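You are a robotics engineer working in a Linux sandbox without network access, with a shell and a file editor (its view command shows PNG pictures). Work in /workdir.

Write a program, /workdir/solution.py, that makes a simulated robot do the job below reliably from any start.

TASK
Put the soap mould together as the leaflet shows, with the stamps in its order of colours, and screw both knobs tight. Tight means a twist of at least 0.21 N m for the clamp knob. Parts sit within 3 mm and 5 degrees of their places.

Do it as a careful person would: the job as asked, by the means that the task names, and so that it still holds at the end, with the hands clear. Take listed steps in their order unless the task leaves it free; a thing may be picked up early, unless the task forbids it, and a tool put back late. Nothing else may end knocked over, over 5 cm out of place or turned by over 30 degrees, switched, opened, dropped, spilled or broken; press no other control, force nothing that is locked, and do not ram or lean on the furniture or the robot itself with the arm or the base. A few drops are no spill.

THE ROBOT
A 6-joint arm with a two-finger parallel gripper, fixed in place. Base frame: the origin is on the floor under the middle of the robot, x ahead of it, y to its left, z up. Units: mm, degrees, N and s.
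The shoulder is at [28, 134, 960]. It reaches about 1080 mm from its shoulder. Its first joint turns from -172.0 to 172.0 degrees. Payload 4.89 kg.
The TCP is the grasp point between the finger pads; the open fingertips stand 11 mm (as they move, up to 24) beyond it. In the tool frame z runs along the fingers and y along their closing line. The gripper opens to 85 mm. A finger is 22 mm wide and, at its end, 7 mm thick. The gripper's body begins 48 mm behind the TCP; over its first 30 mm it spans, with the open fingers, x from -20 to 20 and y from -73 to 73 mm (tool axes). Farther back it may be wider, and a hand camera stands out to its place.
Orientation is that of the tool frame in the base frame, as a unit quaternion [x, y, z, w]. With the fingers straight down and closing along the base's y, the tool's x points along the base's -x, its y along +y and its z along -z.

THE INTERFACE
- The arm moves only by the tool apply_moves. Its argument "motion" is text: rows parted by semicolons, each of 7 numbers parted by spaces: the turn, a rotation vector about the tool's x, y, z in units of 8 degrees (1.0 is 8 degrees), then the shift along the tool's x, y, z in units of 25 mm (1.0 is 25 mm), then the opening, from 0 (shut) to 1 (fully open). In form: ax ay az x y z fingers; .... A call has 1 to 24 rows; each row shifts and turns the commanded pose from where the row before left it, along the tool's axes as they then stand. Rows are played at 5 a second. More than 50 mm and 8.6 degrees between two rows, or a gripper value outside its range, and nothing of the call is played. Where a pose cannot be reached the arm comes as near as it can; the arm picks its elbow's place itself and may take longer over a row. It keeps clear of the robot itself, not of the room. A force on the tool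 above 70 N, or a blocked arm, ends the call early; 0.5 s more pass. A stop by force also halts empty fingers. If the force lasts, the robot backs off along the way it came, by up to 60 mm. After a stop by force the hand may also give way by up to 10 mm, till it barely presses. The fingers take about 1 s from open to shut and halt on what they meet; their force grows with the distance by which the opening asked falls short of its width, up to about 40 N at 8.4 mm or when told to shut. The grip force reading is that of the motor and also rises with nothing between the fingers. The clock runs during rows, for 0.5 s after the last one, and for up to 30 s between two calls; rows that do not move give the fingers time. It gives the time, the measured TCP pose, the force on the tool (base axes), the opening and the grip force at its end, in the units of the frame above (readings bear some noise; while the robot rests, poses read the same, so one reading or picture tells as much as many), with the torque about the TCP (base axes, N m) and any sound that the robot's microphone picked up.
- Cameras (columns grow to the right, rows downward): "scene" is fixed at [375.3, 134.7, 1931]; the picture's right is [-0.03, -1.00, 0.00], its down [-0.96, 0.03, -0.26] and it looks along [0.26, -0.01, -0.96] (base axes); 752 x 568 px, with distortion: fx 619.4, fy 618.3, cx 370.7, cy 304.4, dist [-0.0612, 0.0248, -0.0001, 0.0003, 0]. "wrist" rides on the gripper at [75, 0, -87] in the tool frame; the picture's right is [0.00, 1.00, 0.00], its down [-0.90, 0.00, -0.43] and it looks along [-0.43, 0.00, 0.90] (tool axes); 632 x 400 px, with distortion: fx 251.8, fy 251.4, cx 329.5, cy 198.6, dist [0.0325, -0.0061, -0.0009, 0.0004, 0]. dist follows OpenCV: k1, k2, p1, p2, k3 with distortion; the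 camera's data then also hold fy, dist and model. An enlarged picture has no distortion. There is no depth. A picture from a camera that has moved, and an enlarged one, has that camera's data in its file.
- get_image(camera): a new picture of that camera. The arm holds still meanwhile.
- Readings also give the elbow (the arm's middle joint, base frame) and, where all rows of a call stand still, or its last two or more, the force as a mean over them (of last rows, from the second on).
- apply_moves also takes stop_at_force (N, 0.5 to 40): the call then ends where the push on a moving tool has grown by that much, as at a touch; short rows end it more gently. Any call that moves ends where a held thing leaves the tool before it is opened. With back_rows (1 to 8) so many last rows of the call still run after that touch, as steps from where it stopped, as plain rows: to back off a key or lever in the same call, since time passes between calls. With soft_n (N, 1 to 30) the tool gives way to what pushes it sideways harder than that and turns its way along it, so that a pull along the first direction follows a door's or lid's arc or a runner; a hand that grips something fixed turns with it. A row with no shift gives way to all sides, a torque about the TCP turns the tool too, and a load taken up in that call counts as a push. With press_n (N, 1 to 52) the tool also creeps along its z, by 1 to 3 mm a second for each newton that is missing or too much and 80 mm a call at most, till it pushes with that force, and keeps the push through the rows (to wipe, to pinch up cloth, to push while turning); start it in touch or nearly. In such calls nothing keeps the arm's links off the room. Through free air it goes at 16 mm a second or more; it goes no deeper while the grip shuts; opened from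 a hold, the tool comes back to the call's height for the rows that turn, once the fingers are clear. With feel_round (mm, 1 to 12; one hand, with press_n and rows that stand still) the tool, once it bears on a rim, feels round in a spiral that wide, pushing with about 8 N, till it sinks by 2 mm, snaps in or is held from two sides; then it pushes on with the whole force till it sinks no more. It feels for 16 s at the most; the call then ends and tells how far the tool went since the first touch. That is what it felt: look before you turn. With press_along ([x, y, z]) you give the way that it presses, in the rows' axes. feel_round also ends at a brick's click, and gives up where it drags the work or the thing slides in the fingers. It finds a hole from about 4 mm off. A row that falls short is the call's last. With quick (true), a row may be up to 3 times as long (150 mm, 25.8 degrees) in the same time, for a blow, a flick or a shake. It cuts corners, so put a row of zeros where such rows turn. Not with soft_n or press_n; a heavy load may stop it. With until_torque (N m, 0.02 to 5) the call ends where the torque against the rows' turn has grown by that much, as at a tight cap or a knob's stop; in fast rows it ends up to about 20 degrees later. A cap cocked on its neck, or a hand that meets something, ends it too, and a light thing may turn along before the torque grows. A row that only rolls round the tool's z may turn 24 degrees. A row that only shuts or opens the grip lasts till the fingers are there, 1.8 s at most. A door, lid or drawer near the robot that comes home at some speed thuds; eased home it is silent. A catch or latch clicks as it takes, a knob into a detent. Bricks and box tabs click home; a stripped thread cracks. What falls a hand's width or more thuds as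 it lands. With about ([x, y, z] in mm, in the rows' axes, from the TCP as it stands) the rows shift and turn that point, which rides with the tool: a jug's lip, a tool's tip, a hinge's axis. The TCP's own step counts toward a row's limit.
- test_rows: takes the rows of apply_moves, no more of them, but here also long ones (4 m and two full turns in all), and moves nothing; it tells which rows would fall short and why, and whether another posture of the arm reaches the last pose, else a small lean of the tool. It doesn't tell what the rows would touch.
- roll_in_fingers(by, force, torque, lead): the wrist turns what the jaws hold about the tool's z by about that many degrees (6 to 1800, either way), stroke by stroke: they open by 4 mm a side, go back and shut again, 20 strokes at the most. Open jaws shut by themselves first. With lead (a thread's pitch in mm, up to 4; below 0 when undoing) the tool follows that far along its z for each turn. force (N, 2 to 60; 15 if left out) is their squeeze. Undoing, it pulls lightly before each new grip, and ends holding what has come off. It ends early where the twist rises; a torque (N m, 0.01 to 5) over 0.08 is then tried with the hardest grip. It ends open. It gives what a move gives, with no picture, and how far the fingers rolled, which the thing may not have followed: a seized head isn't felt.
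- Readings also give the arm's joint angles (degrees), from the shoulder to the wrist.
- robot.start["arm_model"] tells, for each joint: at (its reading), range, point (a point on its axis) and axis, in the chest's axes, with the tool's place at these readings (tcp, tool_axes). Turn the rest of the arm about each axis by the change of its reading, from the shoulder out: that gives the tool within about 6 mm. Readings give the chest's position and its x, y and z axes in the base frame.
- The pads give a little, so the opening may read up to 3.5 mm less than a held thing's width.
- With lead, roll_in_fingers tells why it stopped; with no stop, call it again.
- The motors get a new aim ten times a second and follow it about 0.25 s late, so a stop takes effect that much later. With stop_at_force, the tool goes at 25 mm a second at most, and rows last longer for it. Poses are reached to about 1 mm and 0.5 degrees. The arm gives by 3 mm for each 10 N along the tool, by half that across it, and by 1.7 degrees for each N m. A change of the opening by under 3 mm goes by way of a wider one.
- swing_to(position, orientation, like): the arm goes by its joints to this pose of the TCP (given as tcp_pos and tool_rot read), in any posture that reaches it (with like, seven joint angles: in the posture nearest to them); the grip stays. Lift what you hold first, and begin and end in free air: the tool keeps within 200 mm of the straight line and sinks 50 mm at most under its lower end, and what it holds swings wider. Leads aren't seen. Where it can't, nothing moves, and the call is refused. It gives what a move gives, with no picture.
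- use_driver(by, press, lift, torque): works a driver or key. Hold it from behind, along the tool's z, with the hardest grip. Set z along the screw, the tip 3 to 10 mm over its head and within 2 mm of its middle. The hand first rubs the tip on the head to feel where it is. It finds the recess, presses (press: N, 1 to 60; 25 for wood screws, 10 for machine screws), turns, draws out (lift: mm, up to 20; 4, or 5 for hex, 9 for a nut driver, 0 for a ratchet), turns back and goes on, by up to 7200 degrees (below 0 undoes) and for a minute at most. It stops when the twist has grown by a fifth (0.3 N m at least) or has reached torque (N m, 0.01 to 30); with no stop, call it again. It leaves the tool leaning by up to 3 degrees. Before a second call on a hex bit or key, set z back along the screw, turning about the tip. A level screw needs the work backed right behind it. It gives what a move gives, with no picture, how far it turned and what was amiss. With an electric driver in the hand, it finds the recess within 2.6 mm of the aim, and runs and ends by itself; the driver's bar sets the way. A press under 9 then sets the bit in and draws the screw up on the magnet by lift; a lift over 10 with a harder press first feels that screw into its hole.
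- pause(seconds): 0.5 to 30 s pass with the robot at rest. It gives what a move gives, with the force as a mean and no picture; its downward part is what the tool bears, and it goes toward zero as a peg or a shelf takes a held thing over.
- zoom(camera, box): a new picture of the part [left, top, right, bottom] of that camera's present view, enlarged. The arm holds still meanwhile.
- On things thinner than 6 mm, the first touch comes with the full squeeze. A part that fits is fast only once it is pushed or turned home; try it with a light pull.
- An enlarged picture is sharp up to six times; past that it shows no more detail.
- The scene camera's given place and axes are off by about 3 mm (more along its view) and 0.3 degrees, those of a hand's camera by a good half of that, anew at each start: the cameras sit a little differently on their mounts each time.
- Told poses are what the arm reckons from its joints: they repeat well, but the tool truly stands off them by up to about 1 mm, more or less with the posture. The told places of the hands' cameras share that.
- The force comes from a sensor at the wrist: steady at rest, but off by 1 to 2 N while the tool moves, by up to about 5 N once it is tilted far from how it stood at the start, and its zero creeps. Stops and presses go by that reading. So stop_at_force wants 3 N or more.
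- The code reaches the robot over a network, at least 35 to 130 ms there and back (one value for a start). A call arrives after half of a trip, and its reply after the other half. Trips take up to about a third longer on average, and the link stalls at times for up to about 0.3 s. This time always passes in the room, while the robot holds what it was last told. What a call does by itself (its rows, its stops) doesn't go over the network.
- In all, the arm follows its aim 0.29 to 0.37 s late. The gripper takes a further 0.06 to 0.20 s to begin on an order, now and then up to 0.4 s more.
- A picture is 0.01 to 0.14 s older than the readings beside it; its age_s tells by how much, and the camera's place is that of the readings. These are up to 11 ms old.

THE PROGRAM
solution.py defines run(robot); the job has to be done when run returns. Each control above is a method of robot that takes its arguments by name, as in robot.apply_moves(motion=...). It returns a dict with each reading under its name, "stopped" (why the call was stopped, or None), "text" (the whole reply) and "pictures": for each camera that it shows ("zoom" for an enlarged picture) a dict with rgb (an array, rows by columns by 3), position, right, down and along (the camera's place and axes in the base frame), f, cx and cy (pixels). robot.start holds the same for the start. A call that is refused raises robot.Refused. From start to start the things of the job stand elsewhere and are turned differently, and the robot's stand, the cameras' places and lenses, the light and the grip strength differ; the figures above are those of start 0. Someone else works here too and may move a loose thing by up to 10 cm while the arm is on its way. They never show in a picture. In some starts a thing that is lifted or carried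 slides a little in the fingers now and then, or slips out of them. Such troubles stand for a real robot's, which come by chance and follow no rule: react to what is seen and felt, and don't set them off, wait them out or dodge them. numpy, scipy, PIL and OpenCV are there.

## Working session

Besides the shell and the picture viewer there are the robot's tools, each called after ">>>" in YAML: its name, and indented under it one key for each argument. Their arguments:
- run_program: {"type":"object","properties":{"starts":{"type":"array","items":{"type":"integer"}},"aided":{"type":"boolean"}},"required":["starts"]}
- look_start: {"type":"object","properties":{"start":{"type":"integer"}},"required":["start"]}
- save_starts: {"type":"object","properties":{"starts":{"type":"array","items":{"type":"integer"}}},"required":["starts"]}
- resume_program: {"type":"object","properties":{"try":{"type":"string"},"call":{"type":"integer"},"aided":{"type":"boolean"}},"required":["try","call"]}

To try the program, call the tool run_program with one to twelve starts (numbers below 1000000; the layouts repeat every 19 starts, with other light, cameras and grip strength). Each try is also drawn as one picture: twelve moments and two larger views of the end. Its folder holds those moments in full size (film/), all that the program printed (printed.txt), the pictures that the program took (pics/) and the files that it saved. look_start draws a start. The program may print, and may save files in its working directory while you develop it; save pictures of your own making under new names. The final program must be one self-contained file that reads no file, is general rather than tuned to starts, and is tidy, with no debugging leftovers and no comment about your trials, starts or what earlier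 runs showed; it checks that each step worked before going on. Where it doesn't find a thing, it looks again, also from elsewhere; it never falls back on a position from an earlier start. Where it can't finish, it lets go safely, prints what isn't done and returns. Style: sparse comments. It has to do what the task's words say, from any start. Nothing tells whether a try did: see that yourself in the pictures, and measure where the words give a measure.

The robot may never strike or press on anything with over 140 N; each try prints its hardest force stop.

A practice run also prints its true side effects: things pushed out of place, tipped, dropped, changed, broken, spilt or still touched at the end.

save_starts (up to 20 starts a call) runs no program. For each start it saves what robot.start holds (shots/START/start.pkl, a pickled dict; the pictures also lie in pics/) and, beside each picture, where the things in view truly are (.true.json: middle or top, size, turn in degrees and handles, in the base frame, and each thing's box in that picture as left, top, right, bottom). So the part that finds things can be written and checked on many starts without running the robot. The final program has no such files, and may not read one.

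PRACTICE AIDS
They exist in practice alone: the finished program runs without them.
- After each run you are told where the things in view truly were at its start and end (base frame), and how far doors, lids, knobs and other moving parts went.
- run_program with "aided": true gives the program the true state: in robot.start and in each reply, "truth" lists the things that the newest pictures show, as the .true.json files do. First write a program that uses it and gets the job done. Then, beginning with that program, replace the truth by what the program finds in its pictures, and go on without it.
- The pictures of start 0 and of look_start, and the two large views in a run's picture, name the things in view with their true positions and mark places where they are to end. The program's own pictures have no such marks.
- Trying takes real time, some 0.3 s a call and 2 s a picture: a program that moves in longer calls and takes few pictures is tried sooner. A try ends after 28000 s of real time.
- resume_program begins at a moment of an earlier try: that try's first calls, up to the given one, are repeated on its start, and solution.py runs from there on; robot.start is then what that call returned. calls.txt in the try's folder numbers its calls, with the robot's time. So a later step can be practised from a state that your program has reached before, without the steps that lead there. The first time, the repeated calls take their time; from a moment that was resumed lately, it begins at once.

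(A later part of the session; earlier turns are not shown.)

```bash
cd /workdir; cat src/a_geometry.py src/b_kit.py src/c_arm.py
```

```text
"""Assembles the soap mould from its leaflet. Units: mm, degrees, N; poses are 4 x 4 matrices."""
import functools
import itertools

import cv2
import numpy as np
from scipy import ndimage, optimize
from scipy.spatial.transform import Rotation

X, Y, Z = np.eye(3)


class Trouble(Exception):
    """A step went wrong in a way that a new look and a new try may mend."""


class Jam(Trouble):
    """A part was offered to its place and did not go in."""


# ---------------------------------------------------------------- poses

def unit(v):
    return v / (np.linalg.norm(v, axis=-1, keepdims=True) + 1e-12)


def pose(rotation, position):
    T = np.eye(4)
    T[:3, :3], T[:3, 3] = rotation, position
    return T


def shift(x=0.0, y=0.0, z=0.0):
    return pose(np.eye(3), (x, y, z))


def turn(axis, degrees):
    return pose(cv2.Rodrigues(np.radians(degrees) * np.asarray(axis, float))[0], 0)


def twist(step):
    """The pose of a shift and a rotation vector in degrees."""
    return shift(*step[:3]) @ turn(step[3:], 1)


def inv(T):
    return pose(T[:3, :3].T, -T[:3, :3].T @ T[:3, 3])


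def carry(T, points):
    return np.asarray(points, float) @ T[:3, :3].T + T[:3, 3]


def gap(A, B):
    """Shift and rotation vector from A to B, in A's axes."""
    D = inv(A) @ B
    return np.r_[D[:3, 3], Rotation.from_matrix(D[:3, :3]).as_rotvec(degrees=True)]


def apart(A, B):
    step = gap(A, B)
    return np.linalg.norm(step[:3]), np.linalg.norm(step[3:])


def angle(u, v):
    return np.degrees(np.arccos(np.clip(unit(u) @ unit(v), -1, 1)))


def bearing(v):
    return np.degrees(np.arctan2(v[1], v[0]))


def swing(u, v):
    """The shortest turn that takes direction u to v."""
    axis = np.cross(u, v)
    return turn(unit(axis) if np.linalg.norm(axis) > 1e-9 else X, angle(u, v))


def about(point, T):
    return shift(*point) @ T @ shift(*-np.asarray(point, float))


def raised(T, height):
    return shift(z=height) @ T


def downward(position, heading, pitch=0.0):
    """A tool pose with the fingers down and the camera's side toward the heading."""
    return shift(*position) @ turn(Z, heading) @ turn(X, 180) @ turn(Y, pitch)


class Solid:
    """A box, or a cylinder round its own z."""

    def __init__(self, T, half, disc=False):
        self.T, self.half, self.disc = T, np.asarray(half, float), disc

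    @property
    def top(self):
        return self.T[2, 3] + np.abs(self.T[2, :3]) @ self.half

    def moved(self, T):
        return Solid(T @ self.T, self.half, self.disc)

    def distance(self, points):
        local = np.abs((points - self.T[:3, 3]) @ self.T[:3, :3])
        if self.disc:
            over = np.stack([np.hypot(local[..., 0], local[..., 1]), local[..., 2]], -1) - self.half[1:]
        else:
            over = local - self.half
        return np.sqrt((np.maximum(over, 0) ** 2).sum(-1)) + np.minimum(over.max(-1), 0)

    def entry(self, start, end, grow=0.0):
        """The share of the way from start to end at which a line enters; over 1 if it does not."""
        local, way = (start - self.T[:3, 3]) @ self.T[:3, :3], (end - start) @ self.T[:3, :3] + 1e-9
        half = self.half * ((0.85, 0.85, 1) if self.disc else 1) + grow
        a, b = (-half - local) / way, (half - local) / way
        enter, leave = np.minimum(a, b).max(-1), np.maximum(a, b).min(-1)
        return np.where((enter < leave) & (leave > 0), enter, np.inf)

    def hides(self, eye, points, grow=0.0):
        return self.entry(eye, points, grow) < 1

    def skin(self, spacing):
        """Points all over the surface."""
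        axes = [np.linspace(-h, h, int(np.ceil(2 * h / spacing)) + 1) for h in self.half]
        grid = np.stack(np.meshgrid(*axes, indexing="ij"), -1).reshape(-1, 3)
        grid = grid[(np.abs(grid) >= self.half - 1e-6).any(1)]
        if self.disc:
            grid[:, :2] *= np.minimum(1, self.half[0] / (np.hypot(*grid[:, :2].T) + 1e-9))[:, None]
        return carry(self.T, grid)


def block(xs, ys, zs, disc=False):
    low, high = np.sort([xs, ys, zs], axis=1).T
    return Solid(shift(*(low + high) / 2), (high - low) / 2, disc)


class Obstacles:
    def __init__(self, solids):
        self.solids = solids
        self.poses, self.halves = np.array([s.T for s in solids]), np.array([s.half for s in solids])

    def room(self, points, radii=0.0):
        """The least distance to some balls, counted up to 30 mm."""
        middle = (points.min(0) + points.max(0)) / 2
        spread = (np.linalg.norm(points - middle, axis=1) + radii).max()
        local = np.einsum("ni,nij->nj", middle - self.poses[:, :3, 3], self.poses[:, :3, :3])
        bounds = np.linalg.norm(np.maximum(np.abs(local) - self.halves, 0), axis=1) - spread
        least = 30.0
        for index in np.argsort(bounds):
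            if bounds[index] > least or least < -3:
                break
            least = min(least, (self.solids[index].distance(points) - radii).min())
        return least

    def ground(self, points, depth=120.0):
        """The height of the first surface under each point."""
        middle, spread = points.mean(0), np.ptp(points, axis=0).max()
        shares = [solid.entry(points, points - depth * Z, -1.2)
                  for solid in self.solids if solid.distance(middle) < spread + depth]
        return points[:, 2] + 1.2 - depth * np.clip(np.min(shares + [np.ones(len(points))], axis=0), 0, 1)


# ---------------------------------------------------------------- the kit
# The mould's frame lies in the middle of the base's top face, x pointing away from the red mark.
# A part's frame lies in its middle, x along its length, z up as it is fitted, slots toward +y.

MAT, TABLE = -18.0, -27.0
MAT_X, MAT_Y = (-238.0, 118.0), (-449.0, 449.0)
TABLE_X, TABLE_Y = (-278.0, 575.0), (-660.0, 660.0)
WALL_TOP = 40.0
STUD_Y, STUD_TOP = 139.0, 68.5
RACK_X, RACK_HEIGHT = (-105, -15), 13.0
RACK_SLOTS = {215: 11, 259: 11, 302: 5, 341: 5, 380: 5, 419: 5}  # places along y and widths
BENCH_HEIGHT = 740.0
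HUES = {"green": 125, "blue": 220, "yellow": 47, "pink": 348}
MATERIALS = {  # hue, saturation and value, with the leaflet's paper at 200
    "green": ((105, 155), (0.22, 1), (40, 999)), "blue": ((205, 235), (0.36, 1), (40, 999)),
    "yellow": ((43, 62), (0.47, 1), (70, 999)), "pink": ((315, 359), (0.17, 0.55), (70, 999)),
    "brown": ((10, 29), (0.17, 0.62), (45, 190)), "wood": ((28, 45), (0.14, 0.55), (115, 999)),
    "white": ((0, 360), (0, 0.14), (150, 999)), "black": ((0, 360), (0, 0.5), (0, 72))}


def edge(a, b, normal_1, normal_2, spacing=4.0):
    """Rows of point, direction and the normals of the two faces that meet there."""
    a, b = np.asarray(a, float), np.asarray(b, float)
    length = np.linalg.norm(b - a)
    margin = min(1.5, 0.3 * length) / length
    share = np.linspace(margin, 1 - margin, max(3, int(length / spacing)))[:, None]
    return np.hstack([a + share * (b - a), np.tile(np.r_[unit(b - a), normal_1, normal_2], (len(share), 1))])


def ring(centre, radius, slopes=(90, 90), count=24, lobes=0.0):
    """A round edge between two faces whose normals rise by these slopes."""
    turns = np.arange(count) * 2 * np.pi / count

    def rim(t):
        return (radius - lobes * (1 + np.cos(8 * t)))[:, None] * np.c_[np.cos(t), np.sin(t), 0 * t]

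    along = unit(rim(turns + 1e-3) - rim(turns - 1e-3))
    normals = [np.cos(slope) * np.cross(along, Z) + np.sin(slope) * Z for slope in np.radians(slopes)]
    return np.hstack([centre + rim(turns), along, *normals])


def marking(xs, ys, spacing=4.0):
    corners = [(xs[i], ys[j], 0) for i, j in ((0, 0), (1, 0), (1, 1), (0, 1))]
    return [edge(a, b, Z, Z, spacing) for a, b in zip(corners, corners[1:] + corners[:1])]


def prism(outline, depth, axes=(X, Y, Z)):
    """The edges of a counter-clockwise outline drawn out along the third axis."""
    u, v, w = axes
    corners = [a * u + b * v for a, b in outline]
    lines = []
    for a, b, c in zip(corners, corners[1:] + corners[:1], corners[2:] + corners[:2]):
        normal, following = unit(np.cross(b - a, w)), unit(np.cross(c - b, w))
        for face in (w, -w):
            lines.append(edge(a + face * depth / 2, b + face * depth / 2, face, normal))
        if np.cross(normal, following) @ w > 0:
            lines.append(edge(b - w * depth / 2, b + w * depth / 2, normal, following))
    return lines


def slotted(length, width, slots, depth, flipped=False):
    """A rectangle with slots, given as (place, width), in its upper side."""
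    outline = [(-length / 2, -width / 2), (length / 2, -width / 2), (length / 2, width / 2)]
    for place, size in sorted(slots, reverse=True):
        outline += [(place + size / 2, width / 2), (place + size / 2, width / 2 - depth),
                    (place - size / 2, width / 2 - depth), (place - size / 2, width / 2)]
    outline.append((-length / 2, width / 2))
    return [(-a, -b) for a, b in outline] if flipped else outline


class Shape:
    def __init__(self, name, size, lines, material, twins=(), disc=False):
        self.name, self.size, self.material = name, np.array(size, float), material
        self.edges = np.vstack(lines)
        self.line = np.concatenate([[i] * len(rows) for i, rows in enumerate(lines)])
        self.twins = [np.eye(4)] + list(twins)  # turns that leave it the same
        self.disc, self.thin = disc, size[1] < 6
        self.solid = Solid(np.eye(4), self.size / 2, disc)

    def stray(self, A, B):
        """How far any corner moves from one pose to the other."""
        corners = self.solid.skin(400)
        return np.linalg.norm(carry(A, corners) - carry(B, corners), axis=1).max()


def wall(name, size, slots):
    lines = prism(slotted(size[0], size[1], slots, 4), size[2])
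    return Shape(name, size, lines, "wood", [turn(Y, 180)])


def divider(name, length, places, from_below):
    outline = slotted(length, 40, [(place, 4.5) for place in places], 20, from_below)
    return Shape(name, (length, 4, 40), prism(outline, 4, (X, Z, -Y)), "white", [turn(Z, 180)])


def clamp_bar():
    lines = prism(slotted(185.4, 19.5, [(0, 169.5)], 7.5, True), 36, (X, Z, -Y))
    lines += [ring(9.75 * Z, 4.85), ring(-2.25 * Z, 4.85, (-90, -90))]
    return Shape("clamp bar", (185.4, 36, 19.5), lines, "brown", [turn(Z, 180)])


def stamp(colour):
    lines = [ring(4.5 * Z, 17, (90, 0), 48), ring(-6 * Z, 17, (-90, 0), 48)]
    return Shape(colour + " stamp", (34, 34, 12), lines, colour, [turn(Z, a) for a in range(15, 360, 15)], True)


def knob():
    lines = [ring(9 * s * Z, radius, (90 * s, 90 * s)) for s in (1, -1) for radius in (6.05, 4.3)]
    lines += [ring(z * Z, radius, slopes, 64, 0.96) for z, radius, slopes in (
        (8.9, 14.6, (90, 45)), (7.3, 16, (45, 0)), (-4.7, 16, (0, -45)), (-6.3, 14.6, (-45, -90)))]
    return Shape("knob", (32, 32, 18), lines, "black", [turn(Z, a) for a in range(45, 360, 45)], True)


def mould_base():
    lines = marking((-97.9, 97.9), (-164.8, 164.8), 8) + marking((-97.9, -87.9), (-59.4, 59.4))[:3]
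    for x in (-78, 78):
        lines += marking((x - 6.1, x + 6.1), (-155.6, 155.6), 8)
    lines += [ring((x, y, 6.45), 3, count=16) for x, y in PEGS]
    lines += [ring((0, y, STUD_TOP), 3, count=16) for y in (-STUD_Y, STUD_Y)]
    base = Shape("base", (196, 330, 18), lines, "wood")
    base.solid = block((-98, 98), (-165, 165), (MAT, 0))
    return base


def leaflet_pose(x, y, yaw):
    """The leaflet standing with the middle of its foot at x, y; its own x runs to the right, its y up."""
    return shift(x, y, TABLE + 5) @ turn(Z, yaw - 90) @ turn(X, 60) @ shift(y=148.5)


PEGS = [(x, y) for x in (37, -37) for y in (90, 30, -30, -90)]  # in the leaflet's reading order
SIDE = wall("mould side", (309.4, 12, 45), [(-123, 10.5), (-60, 4.5), (0, 4.5), (60, 4.5), (123, 10.5)])
END = wall("mould end", (151, 10, 40), [(0, 4.5)])
LONG = divider("long divider", 243, (-60, 0, 60), False)
SHORT = divider("short divider", 151, (0,), True)
BOARDS = (SIDE, END, LONG, SHORT)
BAR, KNOB, BASE = clamp_bar(), knob(), mould_base()
STAMPS = {colour: stamp(colour) for colour in HUES}
LEAFLET = Shape("leaflet", (420, 297, 2), marking((-210, 210), (-148.5, 148.5), 10), "white")
LEAFLET_ROOM = block((-290, 290), (-150, 170), (-200, 35)).moved(leaflet_pose(150, 0, 0))  # where the leaflet may stand
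KIT = {SIDE: 2, END: 2, LONG: 1, SHORT: 3, BAR: 2, KNOB: 2, **{shape: 2 for shape in STAMPS.values()}}


class Place:
    """Where a part belongs, and how far above that it meets its peg, slot or stud.

    A board goes in corner first: tipping holds its roll and pitch and how far short of the slot's corner it starts.
    """

    def __init__(self, shape, T, mouth, tipping=None):
        self.shape, self.T, self.mouth, self.tipping = shape, T, mouth, tipping


def places(order):
    """The leaflet's steps, given its order of colours."""
    return ([Place(STAMPS[colour], shift(x, y, 6), 6.5) for colour, (x, y) in zip(order, PEGS)]
            + [Place(SIDE, shift(78 * s, 0, 17.5) @ turn(Z, 90 * s), 5, (8, 1, 1.8, 1.8)) for s in (1, -1)]
            + [Place(END, shift(0, 123 * s, 20) @ turn(Z, 90 + 90 * s), 40, (8, 2, 1.5, 1.8)) for s in (1, -1)]
            + [Place(LONG, shift(0, 0, 20) @ turn(Z, 90), 40, (10, 1.3, 1.5, 1.6))]
            + [Place(SHORT, shift(0, y, 20), 40, (10, 2, 1.5, 1.6)) for y in (0, 60, -60)]
            + [Place(BAR, shift(0, STUD_Y * s, 42.25), STUD_TOP - 40) for s in (1, -1)]
            + [Place(KNOB, shift(0, STUD_Y * s, 61), STUD_TOP - 52) for s in (1, -1)])


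def surroundings():
    """The table and the walls round it."""
    return ([block(TABLE_X, TABLE_Y, (TABLE - 60, TABLE)), block((TABLE_X[1] + 10, 800), (-800, 800), (-800, 1500))]
            + [block((-1500, 800), (sign * 672, sign * 900), (-800, 1500)) for sign in (-1, 1)])


def fixtures():
    """The mat, the base and the rack, in the mould's frame."""
    solids = [block(MAT_X, MAT_Y, (TABLE - 5, MAT)), BASE.solid]
    for sign in (-1, 1):
        solids.append(block((-4, 4), (sign * STUD_Y - 4, sign * STUD_Y + 4), (0, STUD_TOP), True))
        solids += [block((x * 74, x * 111), (sign * 140, sign * 178), (MAT, MAT + 10)) for x in (-1, 1)]
    solids += [block((x - 3.5, x + 3.5), (y - 3.5, y + 3.5), (0, 6.5), True) for x, y in PEGS]
    for x, (y, slot), s in itertools.product(RACK_X, RACK_SLOTS.items(), (-1, 1)):
        solids.append(block((x - 8, x + 8), (y + s * slot / 2, y + s * (slot / 2 + 7)), (MAT, MAT + RACK_HEIGHT)))
    return solids


# ---------------------------------------------------------------- the arm

FULL_OPEN = 85.0
ROLL_LIMIT = 167.0
CAMERA_PITCH = 25.5
CAMERA = shift(75, 0, -87) @ turn(Y, -CAMERA_PITCH) @ turn(Z, 90)


def tip_length(opening):
    """How far the fingertips stand beyond the TCP."""
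    return np.sqrt(57.5 ** 2 - (opening / 2 - 5.7) ** 2) - 33


def finger_solids(opening):
    tip, inner = tip_length(opening), opening / 2
    solids = [block((-20, 20), (-38, 38), (-100, -54))]
    for s in (-1, 1):
        solids += [block((-11, 11), (s * inner, s * (inner + 7.5)), (tip - 18, tip)),
                   block((-11, 11), (s * inner, s * (inner + 14)), (tip - 37, tip - 18)),
                   block((-16, 16), (s * inner, s * (inner + 32)), (tip - 55, tip - 37)),
                   block((-20, 20), (s * 8, s * max(inner + 33, 54)), (-64, tip - 55)),
                   block((-14, 14), (s * 30, s * 75), (-96, -56))]
    return solids


@functools.lru_cache(None)
def hand_balls(opening):
    """The fingers and the rest of the hand, each as points and radii in the tool's frame."""
    solids = finger_solids(opening)
    fingers = np.vstack([solid.skin(5) for solid in solids if solid.half[0] < 12])
    links = np.vstack([solid.skin(12) for solid in solids if solid.half[0] >= 12])
    balls = np.array([(0, 0, -105, 45), (0, 0, -140, 45), (0, 0, -175, 45), (81, 0, -100, 26), (55, 0, -118, 17),
                      (-48, 0, -95, 24), (-48, 0, -118, 24)], float)
    return (fingers, 0.0), (links, 2.0), (balls[:, :3], balls[:, 3])


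class Arm:
    UPPER, FORE, OFFSET, WRIST, TOOL = 425.0, 392.0, 134.0, 100.0, 242.0

    def __init__(self, robot):
        self.robot = robot
        self.origin = np.add(robot.start["chest position"], robot.start["arm_model"]["point"][0])
        self.opening = FULL_OPEN
        self.read(robot.start)
        self.aim = self.T

    def read(self, reply):
        self.reply = reply
        self.T = pose(Rotation.from_quat(reply["tool_rot"]).as_matrix(), reply["tcp_pos"])
        self.force = np.array(reply.get("mean force", reply["contact_force"]))
        self.width = reply["gripper_width"]
        return reply

    def posture(self, T):
        """The last joint's angle and the links as balls, or None if T is out of reach."""
        z = T[:3, 2]
        wrist = T[:3, 3] - self.TOOL * z
        offset = wrist - self.origin
        if np.hypot(*offset[:2]) < 260:
            return None
        pan = np.arctan2(offset[1], offset[0]) - np.arcsin(self.OFFSET / np.hypot(*offset[:2]))
        ahead, left = np.array([np.cos(pan), np.sin(pan), 0]), np.array([-np.sin(pan), np.cos(pan), 0])
        if abs(z @ left) > 0.9:
            return None
        outward = unit(np.cross(z, left))
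        knuckle = wrist - self.WRIST * outward
        span = knuckle - self.OFFSET * left - self.origin
        length = np.linalg.norm(span)
        if not 190 < length < self.UPPER + self.FORE - 8:
            return None
        lift = np.arctan2(span @ ahead, span[2]) - np.arccos(
            (self.UPPER ** 2 + length ** 2 - self.FORE ** 2) / (2 * self.UPPER * length))
        elbow = self.origin + self.UPPER * (np.sin(lift) * ahead + np.cos(lift) * Z)
        forearm = self.origin + span - elbow
        fold = np.degrees(np.arctan2(forearm @ ahead, forearm[2]) % (2 * np.pi) + np.arctan2(outward[2], outward @ ahead))
        if fold > 238 - 45 * max(0, z @ left):  # the wrist would meet its stop or the stand
            return None
        roll = np.degrees(np.arctan2(z @ np.cross(-outward, T[:3, 0]), -outward @ T[:3, 0]))
        links = [(wrist + 60 * z, wrist - 30 * z, 3, 48), (wrist, knuckle - 30 * outward, 3, 48),
                 (knuckle, self.origin + span - 30 * left, 4, 50), (self.origin + span, elbow, 8, 48),
                 (elbow - 20 * left, elbow + 160 * left, 3, 68)]
        return (roll, np.vstack([np.linspace(a, b, n) for a, b, n, _ in links]),
                np.concatenate([[r] * n for _, _, n, r in links]))

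    def reaches(self, T):
        found = self.posture(T)
        return found is not None and abs(found[0]) < ROLL_LIMIT

    def between(self, A, B, stride=45.0, sweep=8.0):
        """Poses from A to B in a straight line, the wrist rolling the way that its joint allows."""
        tilt = swing(A[:3, 2], B[:3, 2])
        lean = gap(np.eye(4), tilt)[3:]
        roll = gap(pose((tilt @ A)[:3, :3], 0), pose(B[:3, :3], 0))[5]
        ends = self.posture(A), self.posture(B)
        if None not in ends:
            travel = ends[1][0] - ends[0][0]
            pan = bearing(B[:3, 3] - self.origin) - bearing(A[:3, 3] - self.origin)
            roll += 360 * round((travel - pan - roll) / 360)
        count = max(np.linalg.norm(B[:3, 3] - A[:3, 3]) / stride, (abs(roll) + np.linalg.norm(lean)) / sweep, 1)
        return [pose((turn(lean, s) @ A @ turn(Z, s * roll))[:3, :3], A[:3, 3] + s * (B[:3, 3] - A[:3, 3]))
                for s in np.linspace(0, 1, int(np.ceil(count)) + 1)[1:]]

    def play(self, poses, **options):
        """Moves through the poses, one row each. True if nothing ended the move early."""
        for first in range(0, len(poses), 24):
            rows = []
            for T in poses[first:first + 24]:
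                step = gap(self.aim, T)
                rows.append(" ".join("%.5f" % v for v in (*step[3:] / 8, *step[:3] / 25, self.opening / FULL_OPEN)))
                self.aim = T
            reply = self.read(self.robot.apply_moves(motion="; ".join(rows), **options))
            if reply["stopped"] or "out of reach" in reply["text"]:
                self.aim = self.T
                return False
        return True

    def move(self, *stops, stride=45.0, rest=0, **options):
        poses, last = [], self.aim
        for T in stops:
            if max(apart(last, T)) > 0.01:
                poses += poses[-1:] + self.between(last, T, stride)
            last = T
        return self.play((poses or [last]) + [last] * rest, **options)

    def travel(self, *stops, rest=0):
        """A move through free air; the reckoned aim is trimmed by the readings before and after it."""
        self.aim = self.aim @ twist(0.7 * gap(self.aim, self.T))
        return self.move(*stops, rest=rest)

    def settle(self, T, within=0.25):
        """Brings the tool as near to T as it will come. Each try starts higher, as small steps are ignored."""
        self.travel(T, rest=1)
        for _ in range(3):
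            error = gap(self.T, T)
            if np.hypot(*error[:2]) < within and abs(error[2]) < 1 and np.abs(error[3:]).max() < 0.2:
                break
            self.aim = self.T
            self.play([raised(T, 3), raised(T, 1.5), T, T])

    def set_fingers(self, opening):
        self.opening = float(np.clip(opening, 0, FULL_OPEN))
        self.play([self.aim])

    def still(self):
        """The force at rest."""
        self.play([self.aim] * 2)
        return self.force
```

```bash
cd /workdir; cat src/d_vision.py src/e_bench.py
```

```text
# ---------------------------------------------------------------- pictures and edge fitting

class View:
    """An enlarged picture from the hand's camera."""

    def __init__(self, picture, eye, opening):
        self.eye, self.opening, self.rgb = eye, opening, picture["rgb"]
        axes = np.array([picture["right"], picture["down"], picture["along"]], float).T
        self.told = pose(Rotation.from_matrix(axes).as_matrix(), picture["position"])
        self.f, self.centre = picture["f"], np.array([picture["cx"], picture["cy"]])
        self.levels = {}

    @property
    def mount(self):
        """Where the camera would be if it sat just as it should on the hand."""
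        return pose(self.eye.bias[:3, :3].T @ self.told[:3, :3], self.told[:3, 3] - self.eye.bias[:3, 3])

    @property
    def T(self):
        return self.mount @ self.eye.error

    @property
    def tool(self):
        return self.mount @ inv(CAMERA)

    def level(self, n):
        if n not in self.levels:
            self.levels[n] = cv2.pyrDown(self.level(n - 1)) if n else self.rgb
        return self.levels[n]

    def project(self, points):
        local = carry(inv(self.T), points)
        return local[..., :2] / np.maximum(local[..., 2:], 1) * self.f + self.centre

    def ray(self, pixel):
        return self.T[:3, :3] @ np.r_[(np.asarray(pixel) - self.centre) / self.f, 1]

    def frames(self, pixels, border=4):
        return ((pixels > border) & (pixels < np.array(self.rgb.shape[1::-1]) - 1 - border)).all(-1)

    def shows(self, points, solids=(), grow=1.0):
        """Which points lie in the picture with neither the fingers nor the solids before them."""
        seen = self.frames(self.project(points))
        eye, tool = self.T[:3, 3], self.tool
        for solid in [part.moved(tool) for part in finger_solids(self.opening)] + list(solids):
            if seen.any():
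                seen[seen] = ~solid.hides(eye, points[seen], grow)
        return seen

    def free(self):
        """A mask of the pixels that the fingers leave free."""
        mask = np.pad(np.ones(np.array(self.rgb.shape[:2]) - 2, np.uint8), 1)
        for solid in finger_solids(self.opening)[1:]:
            if solid.T[2, 3] > -70:
                outline = self.project(carry(self.tool, solid.skin(200)))
                hull = cv2.convexHull(np.clip(outline, -9000, 9000).astype(np.int32))
                cv2.fillConvexPoly(mask, hull, 0)
                cv2.polylines(mask, [hull], True, 0, int(self.f / 40))
        return mask

    def colours(self, points):
        pixels = self.project(points).astype(np.float32)
        grid = pixels.reshape(len(pixels), -1, 2)
        found = cv2.remap(self.rgb, grid[..., 0], grid[..., 1], cv2.INTER_LINEAR)
        return found.reshape(*pixels.shape[:-1], 3).astype(float)


class Eye:
    """The hand's camera. bias is how its told pose differs from the tool's readings, in the base's axes;
    error is how far it truly sits from its seat on the hand."""

    def __init__(self, robot, arm):
        self.robot, self.arm = robot, arm
        self.lens = robot.start["pictures"]["wrist"]
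        self.size = np.array(self.lens["rgb"].shape[1::-1], float)
        self.error, self.bias, self.biases = np.eye(4), np.eye(4), []

    def zoom(self, middle, times):
        half = self.size / times / 2
        middle = np.clip(middle, half, self.size - half)
        reply = self.robot.zoom(camera="wrist", box=[float(v) for v in (*middle - half, *middle + half)])
        view = View(reply["pictures"]["zoom"], self, self.arm.width)
        mount = self.arm.T @ CAMERA
        self.biases.append(np.r_[(view.told - mount)[:3, 3], mount[:3, :3] @ gap(mount, view.told)[3:]])
        self.bias = twist(np.median(self.biases[:200], axis=0))
        return view

    def pixels(self, tool, points):
        local = carry(inv(tool @ CAMERA @ self.error), points)
        flat = local[..., :2] / np.maximum(local[..., 2:], 1)
        spread = (flat ** 2).sum(-1, keepdims=True)
        k1, k2 = self.lens["dist"][:2]
        warp = 1 + k1 * np.minimum(spread, 2.5) + k2 * np.minimum(spread, 2.5) ** 2
        return flat * warp * self.lens["f"] + (self.lens["cx"], self.lens["cy"])

    def shoot(self, points, least=2.5, most=6.0):
        """As few pictures as hold the points, each enlarged at least so many times."""
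        pixels = self.pixels(self.arm.T, points)
        pixels = pixels[((pixels > 0) & (pixels < self.size)).all(1)]
        if not len(pixels):
            return []
        low, high = pixels.min(0) - 7, pixels.max(0) + 7
        counts = np.ceil((high - low) / self.size * least).astype(int)
        cell = (high - low) / counts
        times = min(most, (self.size / cell).min())
        middles = [low + cell * (np.array(index) + 0.5) for index in np.ndindex(*counts)]
        return [self.zoom(m, times) for m in middles if (np.abs(pixels - m) < cell / 2).all(1).any()]

    def panorama(self):
        return [self.zoom(self.size * (u, v), 2.4) for v in (0.21, 0.6) for u in (0.3, 0.7)]


class Trace:
    """The edges of a shape that one view shows, and the picture's contrast across them."""
    STEP = 0.5

    def __init__(self, shape, T, view, solids, lengthwise):
        self.view = view
        eye = carry(inv(T), view.T[:3, 3])
        sight = unit(eye - shape.edges[:, :3])
        facing = np.maximum((sight * shape.edges[:, 6:9]).sum(1), (sight * shape.edges[:, 9:]).sum(1))
        keep = (facing > 0.07) & (np.abs((sight * shape.edges[:, 3:6]).sum(1)) < 0.93)
        if not lengthwise:
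            keep &= np.abs(shape.edges[:, 3]) < 0.9
        if not shape.disc:
            keep &= ~shape.solid.hides(eye, shape.edges[:, :3], -0.4)
        keep[keep] = view.shows(carry(T, shape.edges[keep, :3]), solids, 0.8)
        self.edges, self.line = shape.edges[keep], shape.line[keep]

    def scan(self, T, reach):
        view = self.view
        points = carry(T, self.edges[:, :3])
        self.origin = view.project(points)
        along = unit(view.project(points + self.edges[:, 3:6] @ T[:3, :3].T) - self.origin)
        self.across = along[:, ::-1] * (1, -1)
        self.scale = view.f / np.median(carry(inv(view.T), points)[:, 2])
        self.reach = max(2.0, reach * self.scale)
        level = int(np.clip(np.ceil(np.log2(self.reach / 14)), 0, 3))
        self.grain = 2 ** level
        count = int((self.reach / self.grain + 3) / self.STEP)
        steps = np.arange(-count, count + 1) * self.STEP
        self.offsets = steps * self.grain
        line = (self.origin / self.grain)[:, None] + steps[:, None] * self.across[:, None]
        profile = 0
        for aside in (-1.2, 0, 1.2):
            grid = (line + aside * along[:, None]).astype(np.float32)
            profile = profile + cv2.remap(view.level(level), grid[..., 0], grid[..., 1], cv2.INTER_CUBIC,
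                                          borderMode=cv2.BORDER_REPLICATE) / np.float32(3)
        slope = ndimage.gaussian_filter1d(profile, 0.75 / self.STEP, axis=1, order=1) / self.STEP
        light = ndimage.uniform_filter1d(profile.mean(2), 9, axis=1)
        self.contrast = np.linalg.norm(slope, axis=2) / (light + 40)
        self.strength = self.contrast ** 2 / (self.contrast ** 2 + 0.03 ** 2)

    def match(self):
        """For each sample the offset of the likeliest edge, and its strength."""
        c = self.contrast
        peak = np.zeros(c.shape, bool)
        peak[:, 1:-1] = (c[:, 1:-1] >= c[:, :-2]) & (c[:, 1:-1] > c[:, 2:])
        merit = peak * self.strength * c ** 0.3 * np.exp(-(self.offsets / self.reach) ** 2)
        best = np.clip(merit.argmax(1), 1, c.shape[1] - 2)
        rows = np.arange(len(best))
        before, at, after = c[rows, best - 1], c[rows, best], c[rows, best + 1]
        fine = np.clip((before - after) / (2 * (before - 2 * at + after) - 1e-9), -1, 1)
        return self.offsets[best] + fine * self.STEP * self.grain, self.strength[rows, best] * peak[rows, best]

    def slopes(self, T):
        """Pixels across each edge for a step of the part (six numbers) and of the camera (six more)."""
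        to_camera = inv(self.view.T) @ T
        local = carry(to_camera, self.edges[:, :3])
        sideways = -(self.across * local[:, :2]).sum(1) / local[:, 2]
        push = np.c_[self.across, sideways] * self.view.f / local[:, 2:]
        own = push @ to_camera[:3, :3]
        return np.hstack([own, np.radians(np.cross(self.edges[:, :3], own)), -push, -np.radians(np.cross(local, push))])


def traces_of(shape, T, views, solids, lengthwise=True):
    near = [s for s in solids if s.distance(T[:3, 3]) < shape.size.max() / 2 + 120
            and s.top > T[2, 3] - shape.size.min() / 2 + 2]
    traces = [Trace(shape, T, view, near, lengthwise) for view in views
              if view.frames(view.project(carry(T, shape.edges[::7, :3]))).any()]
    return [trace for trace in traces if len(trace.edges) > (5 if lengthwise else 1)]


def slide(traces, T, moves, reach):
    """Of some small steps of the part, the one that lays most of its edges on contrast."""
    total = np.zeros(len(moves))
    for trace in traces:
        trace.scan(T, reach)
        index = np.rint((trace.slopes(T)[:, :6] @ moves.T - trace.offsets[0]) / (trace.STEP * trace.grain))
        inside = (index >= 0) & (index < len(trace.offsets))
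        merit = trace.strength * np.minimum(trace.contrast / 0.15, 1) ** 0.5
        found = np.take_along_axis(merit, np.where(inside, index, 0).astype(int), 1) * inside
        total += (found / np.sqrt(np.bincount(trace.line)[trace.line])[:, None]).sum(0)
    return moves[np.argmax(total - 1e-3 * np.linalg.norm(moves, axis=1))]


def tally(traces, T, strict=False):
    """How much edge the pictures bear out, and how much is in sight; short edges count for more than their length."""
    found = total = 0.0
    for trace in traces:
        trace.scan(T, 0.8)
        offset, strength = trace.match()
        miss = np.abs(offset) / np.hypot(1.2, 0.5 * trace.scale)
        hits = np.minimum(strength / 0.5, 1) * (1 / (1 + 6 * miss ** 2) if strict else miss < 1)
        weights = 1 / np.sqrt(np.bincount(trace.line)[trace.line])
        found, total = found + hits @ weights, total + weights.sum()
    return found, total


def fit(shape, T, views, solids=(), slack=(3, 3, 1, 1, 1, 2), search=0.0, reaches=(2, 1.2, 0.7, 0.5), eye=None):
    """Lays a shape's edges on those in the views. Gives its pose and the share of them that is borne out.

    slack is how far the pose may be from T, along and round its own axes; search is the radius of a first
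    search over the table; with eye, that camera's error is fitted too.
    """
    traces = traces_of(shape, T, views, solids)
    if not traces:
        return T, 0.0
    if search:
        span = np.linspace(-search, search, 2 * int(min(search / 0.6, 12)) + 1)
        moves = np.array([(x, y, 0) for x in span for y in span]) @ T[:3, :3]
        T = T @ twist(slide(traces, T, np.hstack([moves, 0 * moves]), 1.3 * search))
        traces = traces_of(shape, T, views, solids) or traces
    guess, count = T, 12 if eye else 6
    stiffness = 1 / np.r_[slack, 2, 2, 2, 0.3, 0.3, 0.3][:count] ** 2
    for reach in reaches:
        slopes, offsets, weights, widths = [], [], [], []
        for trace in traces:
            trace.scan(T, reach)
            offset, strength = trace.match()
            noise = np.hypot(0.5 * trace.grain, 0.12 * trace.scale)
            slopes.append(trace.slopes(T)[:, :count] / noise)
            offsets.append(offset / noise)
            weights.append(strength ** 2 / np.sqrt(np.bincount(trace.line)[trace.line]))
            widths.append(np.full(len(offset), max(1.0, 0.25 * trace.reach / noise)))
        slopes, offsets, weights, widths = map(np.concatenate, (slopes, offsets, weights, widths))
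        drift = np.r_[gap(guess, T), gap(np.eye(4), eye.error) if eye else []]
        step = np.zeros(count)
        for loosen in (3, 2, 1.4, 1, 1):
            trust = weights / (1 + ((offsets - slopes @ step) / (widths * loosen)) ** 2) ** 2
            step = np.linalg.solve(slopes.T @ (slopes * trust[:, None]) + np.diag(stiffness),
                                   slopes.T @ (trust * offsets) - stiffness * drift)
        T = T @ twist(step[:6])
        if eye:
            eye.error = eye.error @ twist(step[6:])
    found, total = tally(traces, T)
    return T, (found + 1.5) / (total + 3)


# ---------------------------------------------------------------- the bench and the ways across it

class Part:
    def __init__(self, shape, T):
        self.shape, self.T = shape, T
        self.fitted, self.tight, self.failures = False, False, 0
        self.missed = []  # tool poses in which it could not be taken

    @property
    def solid(self):
        return self.shape.solid.moved(self.T)


def floor_at(point):
    """The height of what lies under a point of the mould's frame."""
    if abs(point[0]) < BASE.size[0] / 2 and abs(point[1]) < BASE.size[1] / 2:
        return 0.0
    return MAT if MAT_X[0] < point[0] < MAT_X[1] and MAT_Y[0] < point[1] < MAT_Y[1] else TABLE


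class Bench:
    """What is known to stand within reach."""

    def __init__(self, arm):
        self.arm = arm
        self.mould = self.frame = self.table = self.leaflet = self.held = self.hold = None
        self.fixed = [block((300, 1400), (-900, 1100), (0, BENCH_HEIGHT + 100))]
        self.parts, self.gone = [], []

    def set_mould(self, T):
        """Until parts are listed, the table's place is told by the mould's."""
        self.mould = T
        self.frame = shift(*T[:3, 3]) @ turn(Z, bearing(T[:3, 0]))
        self.table = self.table if self.parts else self.frame
        table, *walls = (solid.moved(self.table) for solid in surroundings())
        self.fixed = [table] + [solid.moved(self.frame) for solid in fixtures()] + walls
        self.fixed.append(self.leaflet or LEAFLET_ROOM.moved(self.frame))

    def set_leaflet(self, T):
        self.fixed[-1] = self.leaflet = block((-214, 214), (-155, 152), (-130, 3)).moved(T)

    def local(self, points):
        return carry(inv(self.frame), points)

    def missing(self, shape):
        return KIT[shape] - sum(part.shape is shape for part in self.parts)

    def fitted(self, shape):
        return any(part.shape is shape and part.fitted for part in self.parts)

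    def forget(self, part):
        self.parts.remove(part)
        self.gone.append(part)

    def solids(self, *without):
        return self.fixed + [part.solid for part in self.parts if part not in without and part is not self.held]

    def room(self, T, obstacles, opening, load=None):
        """How much room the hand, its load and the arm have with the tool at T."""
        posture = self.arm.posture(T)
        if posture is None or abs(posture[0]) > ROLL_LIMIT:
            return -np.inf
        groups = hand_balls(round(opening)) + ((load,) if load else ())
        least = 30.0
        for points, radii in groups:
            least = min(least, obstacles.room(carry(T, points), radii))
            if least < -3:
                return least
        return min(least, obstacles.room(posture[1], posture[2] + 12))

    def route(self, goal):
        """The corners of the lowest clear way from the tool's place to the goal, if there is one."""
        arm, obstacles = self.arm, Obstacles(self.solids())
        opening = max(arm.width, arm.opening)
        load = loose_load = None
        if self.held:
            points = carry(self.hold, self.held.shape.solid.skin(6))
            load, loose_load = (points, 0.0), (points, 0.12 * np.linalg.norm(points, axis=1))

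        def clear(A, B, margin):
            return all(self.room(T, obstacles, opening, loose_load if margin > 8 else load) > margin
                       for T in arm.between(A, B, 14))

        def corner(T, rise, pull):
            if pull is None:  # a load is carried over the table rather than over its edge
                return shift(np.clip(TABLE_X[0] + 110 - self.local(T[:3, 3])[0], 0, rise), 0, rise) @ T
            return shift(*rise * (Z + pull * unit((arm.origin - T[:3, 3]) * (1, 1, 0)))) @ T

        start = arm.aim
        tight = [min(self.room(T, obstacles, opening, load), 8) - 1.5 for T in (start, goal)]
        low = max(start[2, 3], goal[2, 3])
        if min(tight) > 6 and clear(start, goal, 20):
            return [goal]
        for pull, detour in [(None, False)] * bool(self.held) + [(0, False), (0.7, False), (0, True), (0.7, True)]:
            for lift in (0, 12, 25, 40, 60, 85, 120, 170, 230):
                corners = [corner(T, low + lift - T[2, 3], pull) for T in (start, goal)]
                if detour:
                    corners.insert(1, downward((550, 180, low + lift), 190))
                if (all(clear(A, B, 11) for A, B in zip(corners, corners[1:]))
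                        and clear(start, corners[0], tight[0]) and clear(corners[-1], goal, tight[1])):
                    return corners + [goal]
        return None

    def go(self, goal, rest=1):
        arm, corners = self.arm, self.route(goal)
        if not corners and self.room(arm.T, Obstacles(self.solids()), arm.width) < 12:
            inward = unit((arm.origin - arm.T[:3, 3]) * (1, 1, 0))
            escapes = [shift(*40 * (Z + share * inward)) @ arm.T for share in (0, 1, -1)]
            arm.move(next(filter(arm.reaches, escapes), escapes[0]), stride=10, stop_at_force=15, rest=1)
            corners = self.route(goal)
        if not corners:
            raise Trouble("there is no clear way for the hand")
        if not arm.travel(*corners, rest=rest):
            raise Trouble("the move ended early: %s" % (arm.reply["stopped"] or "out of reach"))

    def vantage(self, target, distance, lean, around=0.0, above=12.0):
        """A clear tool pose from which the camera sees the target at this distance and lean from upright.

        around is the side that it looks from, 0 being the robot's; above is the sight line's angle to the fingers.
        """
        obstacles = Obstacles(self.solids())
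        toward = bearing(self.arm.origin - target) % 360
        wanted = (turn(Z, toward + around) @ turn(Y, lean))[:3, 2]
        spare = (turn(Z, toward) @ turn(Y, 55))[:3, 2]
        for share, stretch, heading in itertools.product(np.linspace(0, 1, 11), (1, 1.25), (0, -35, 35)):
            away = unit(wanted + share * (spare - wanted))
            T = downward((0, 0, 0), toward + heading)
            T = swing((T @ turn(Y, -above))[:3, 2], -away) @ T
            T = shift(*(target + stretch * distance * away - carry(T, CAMERA[:3, 3]))) @ T
            if self.room(T, obstacles, self.arm.opening) > 18:
                return T
        raise Trouble("there is no clear place to look from")
```

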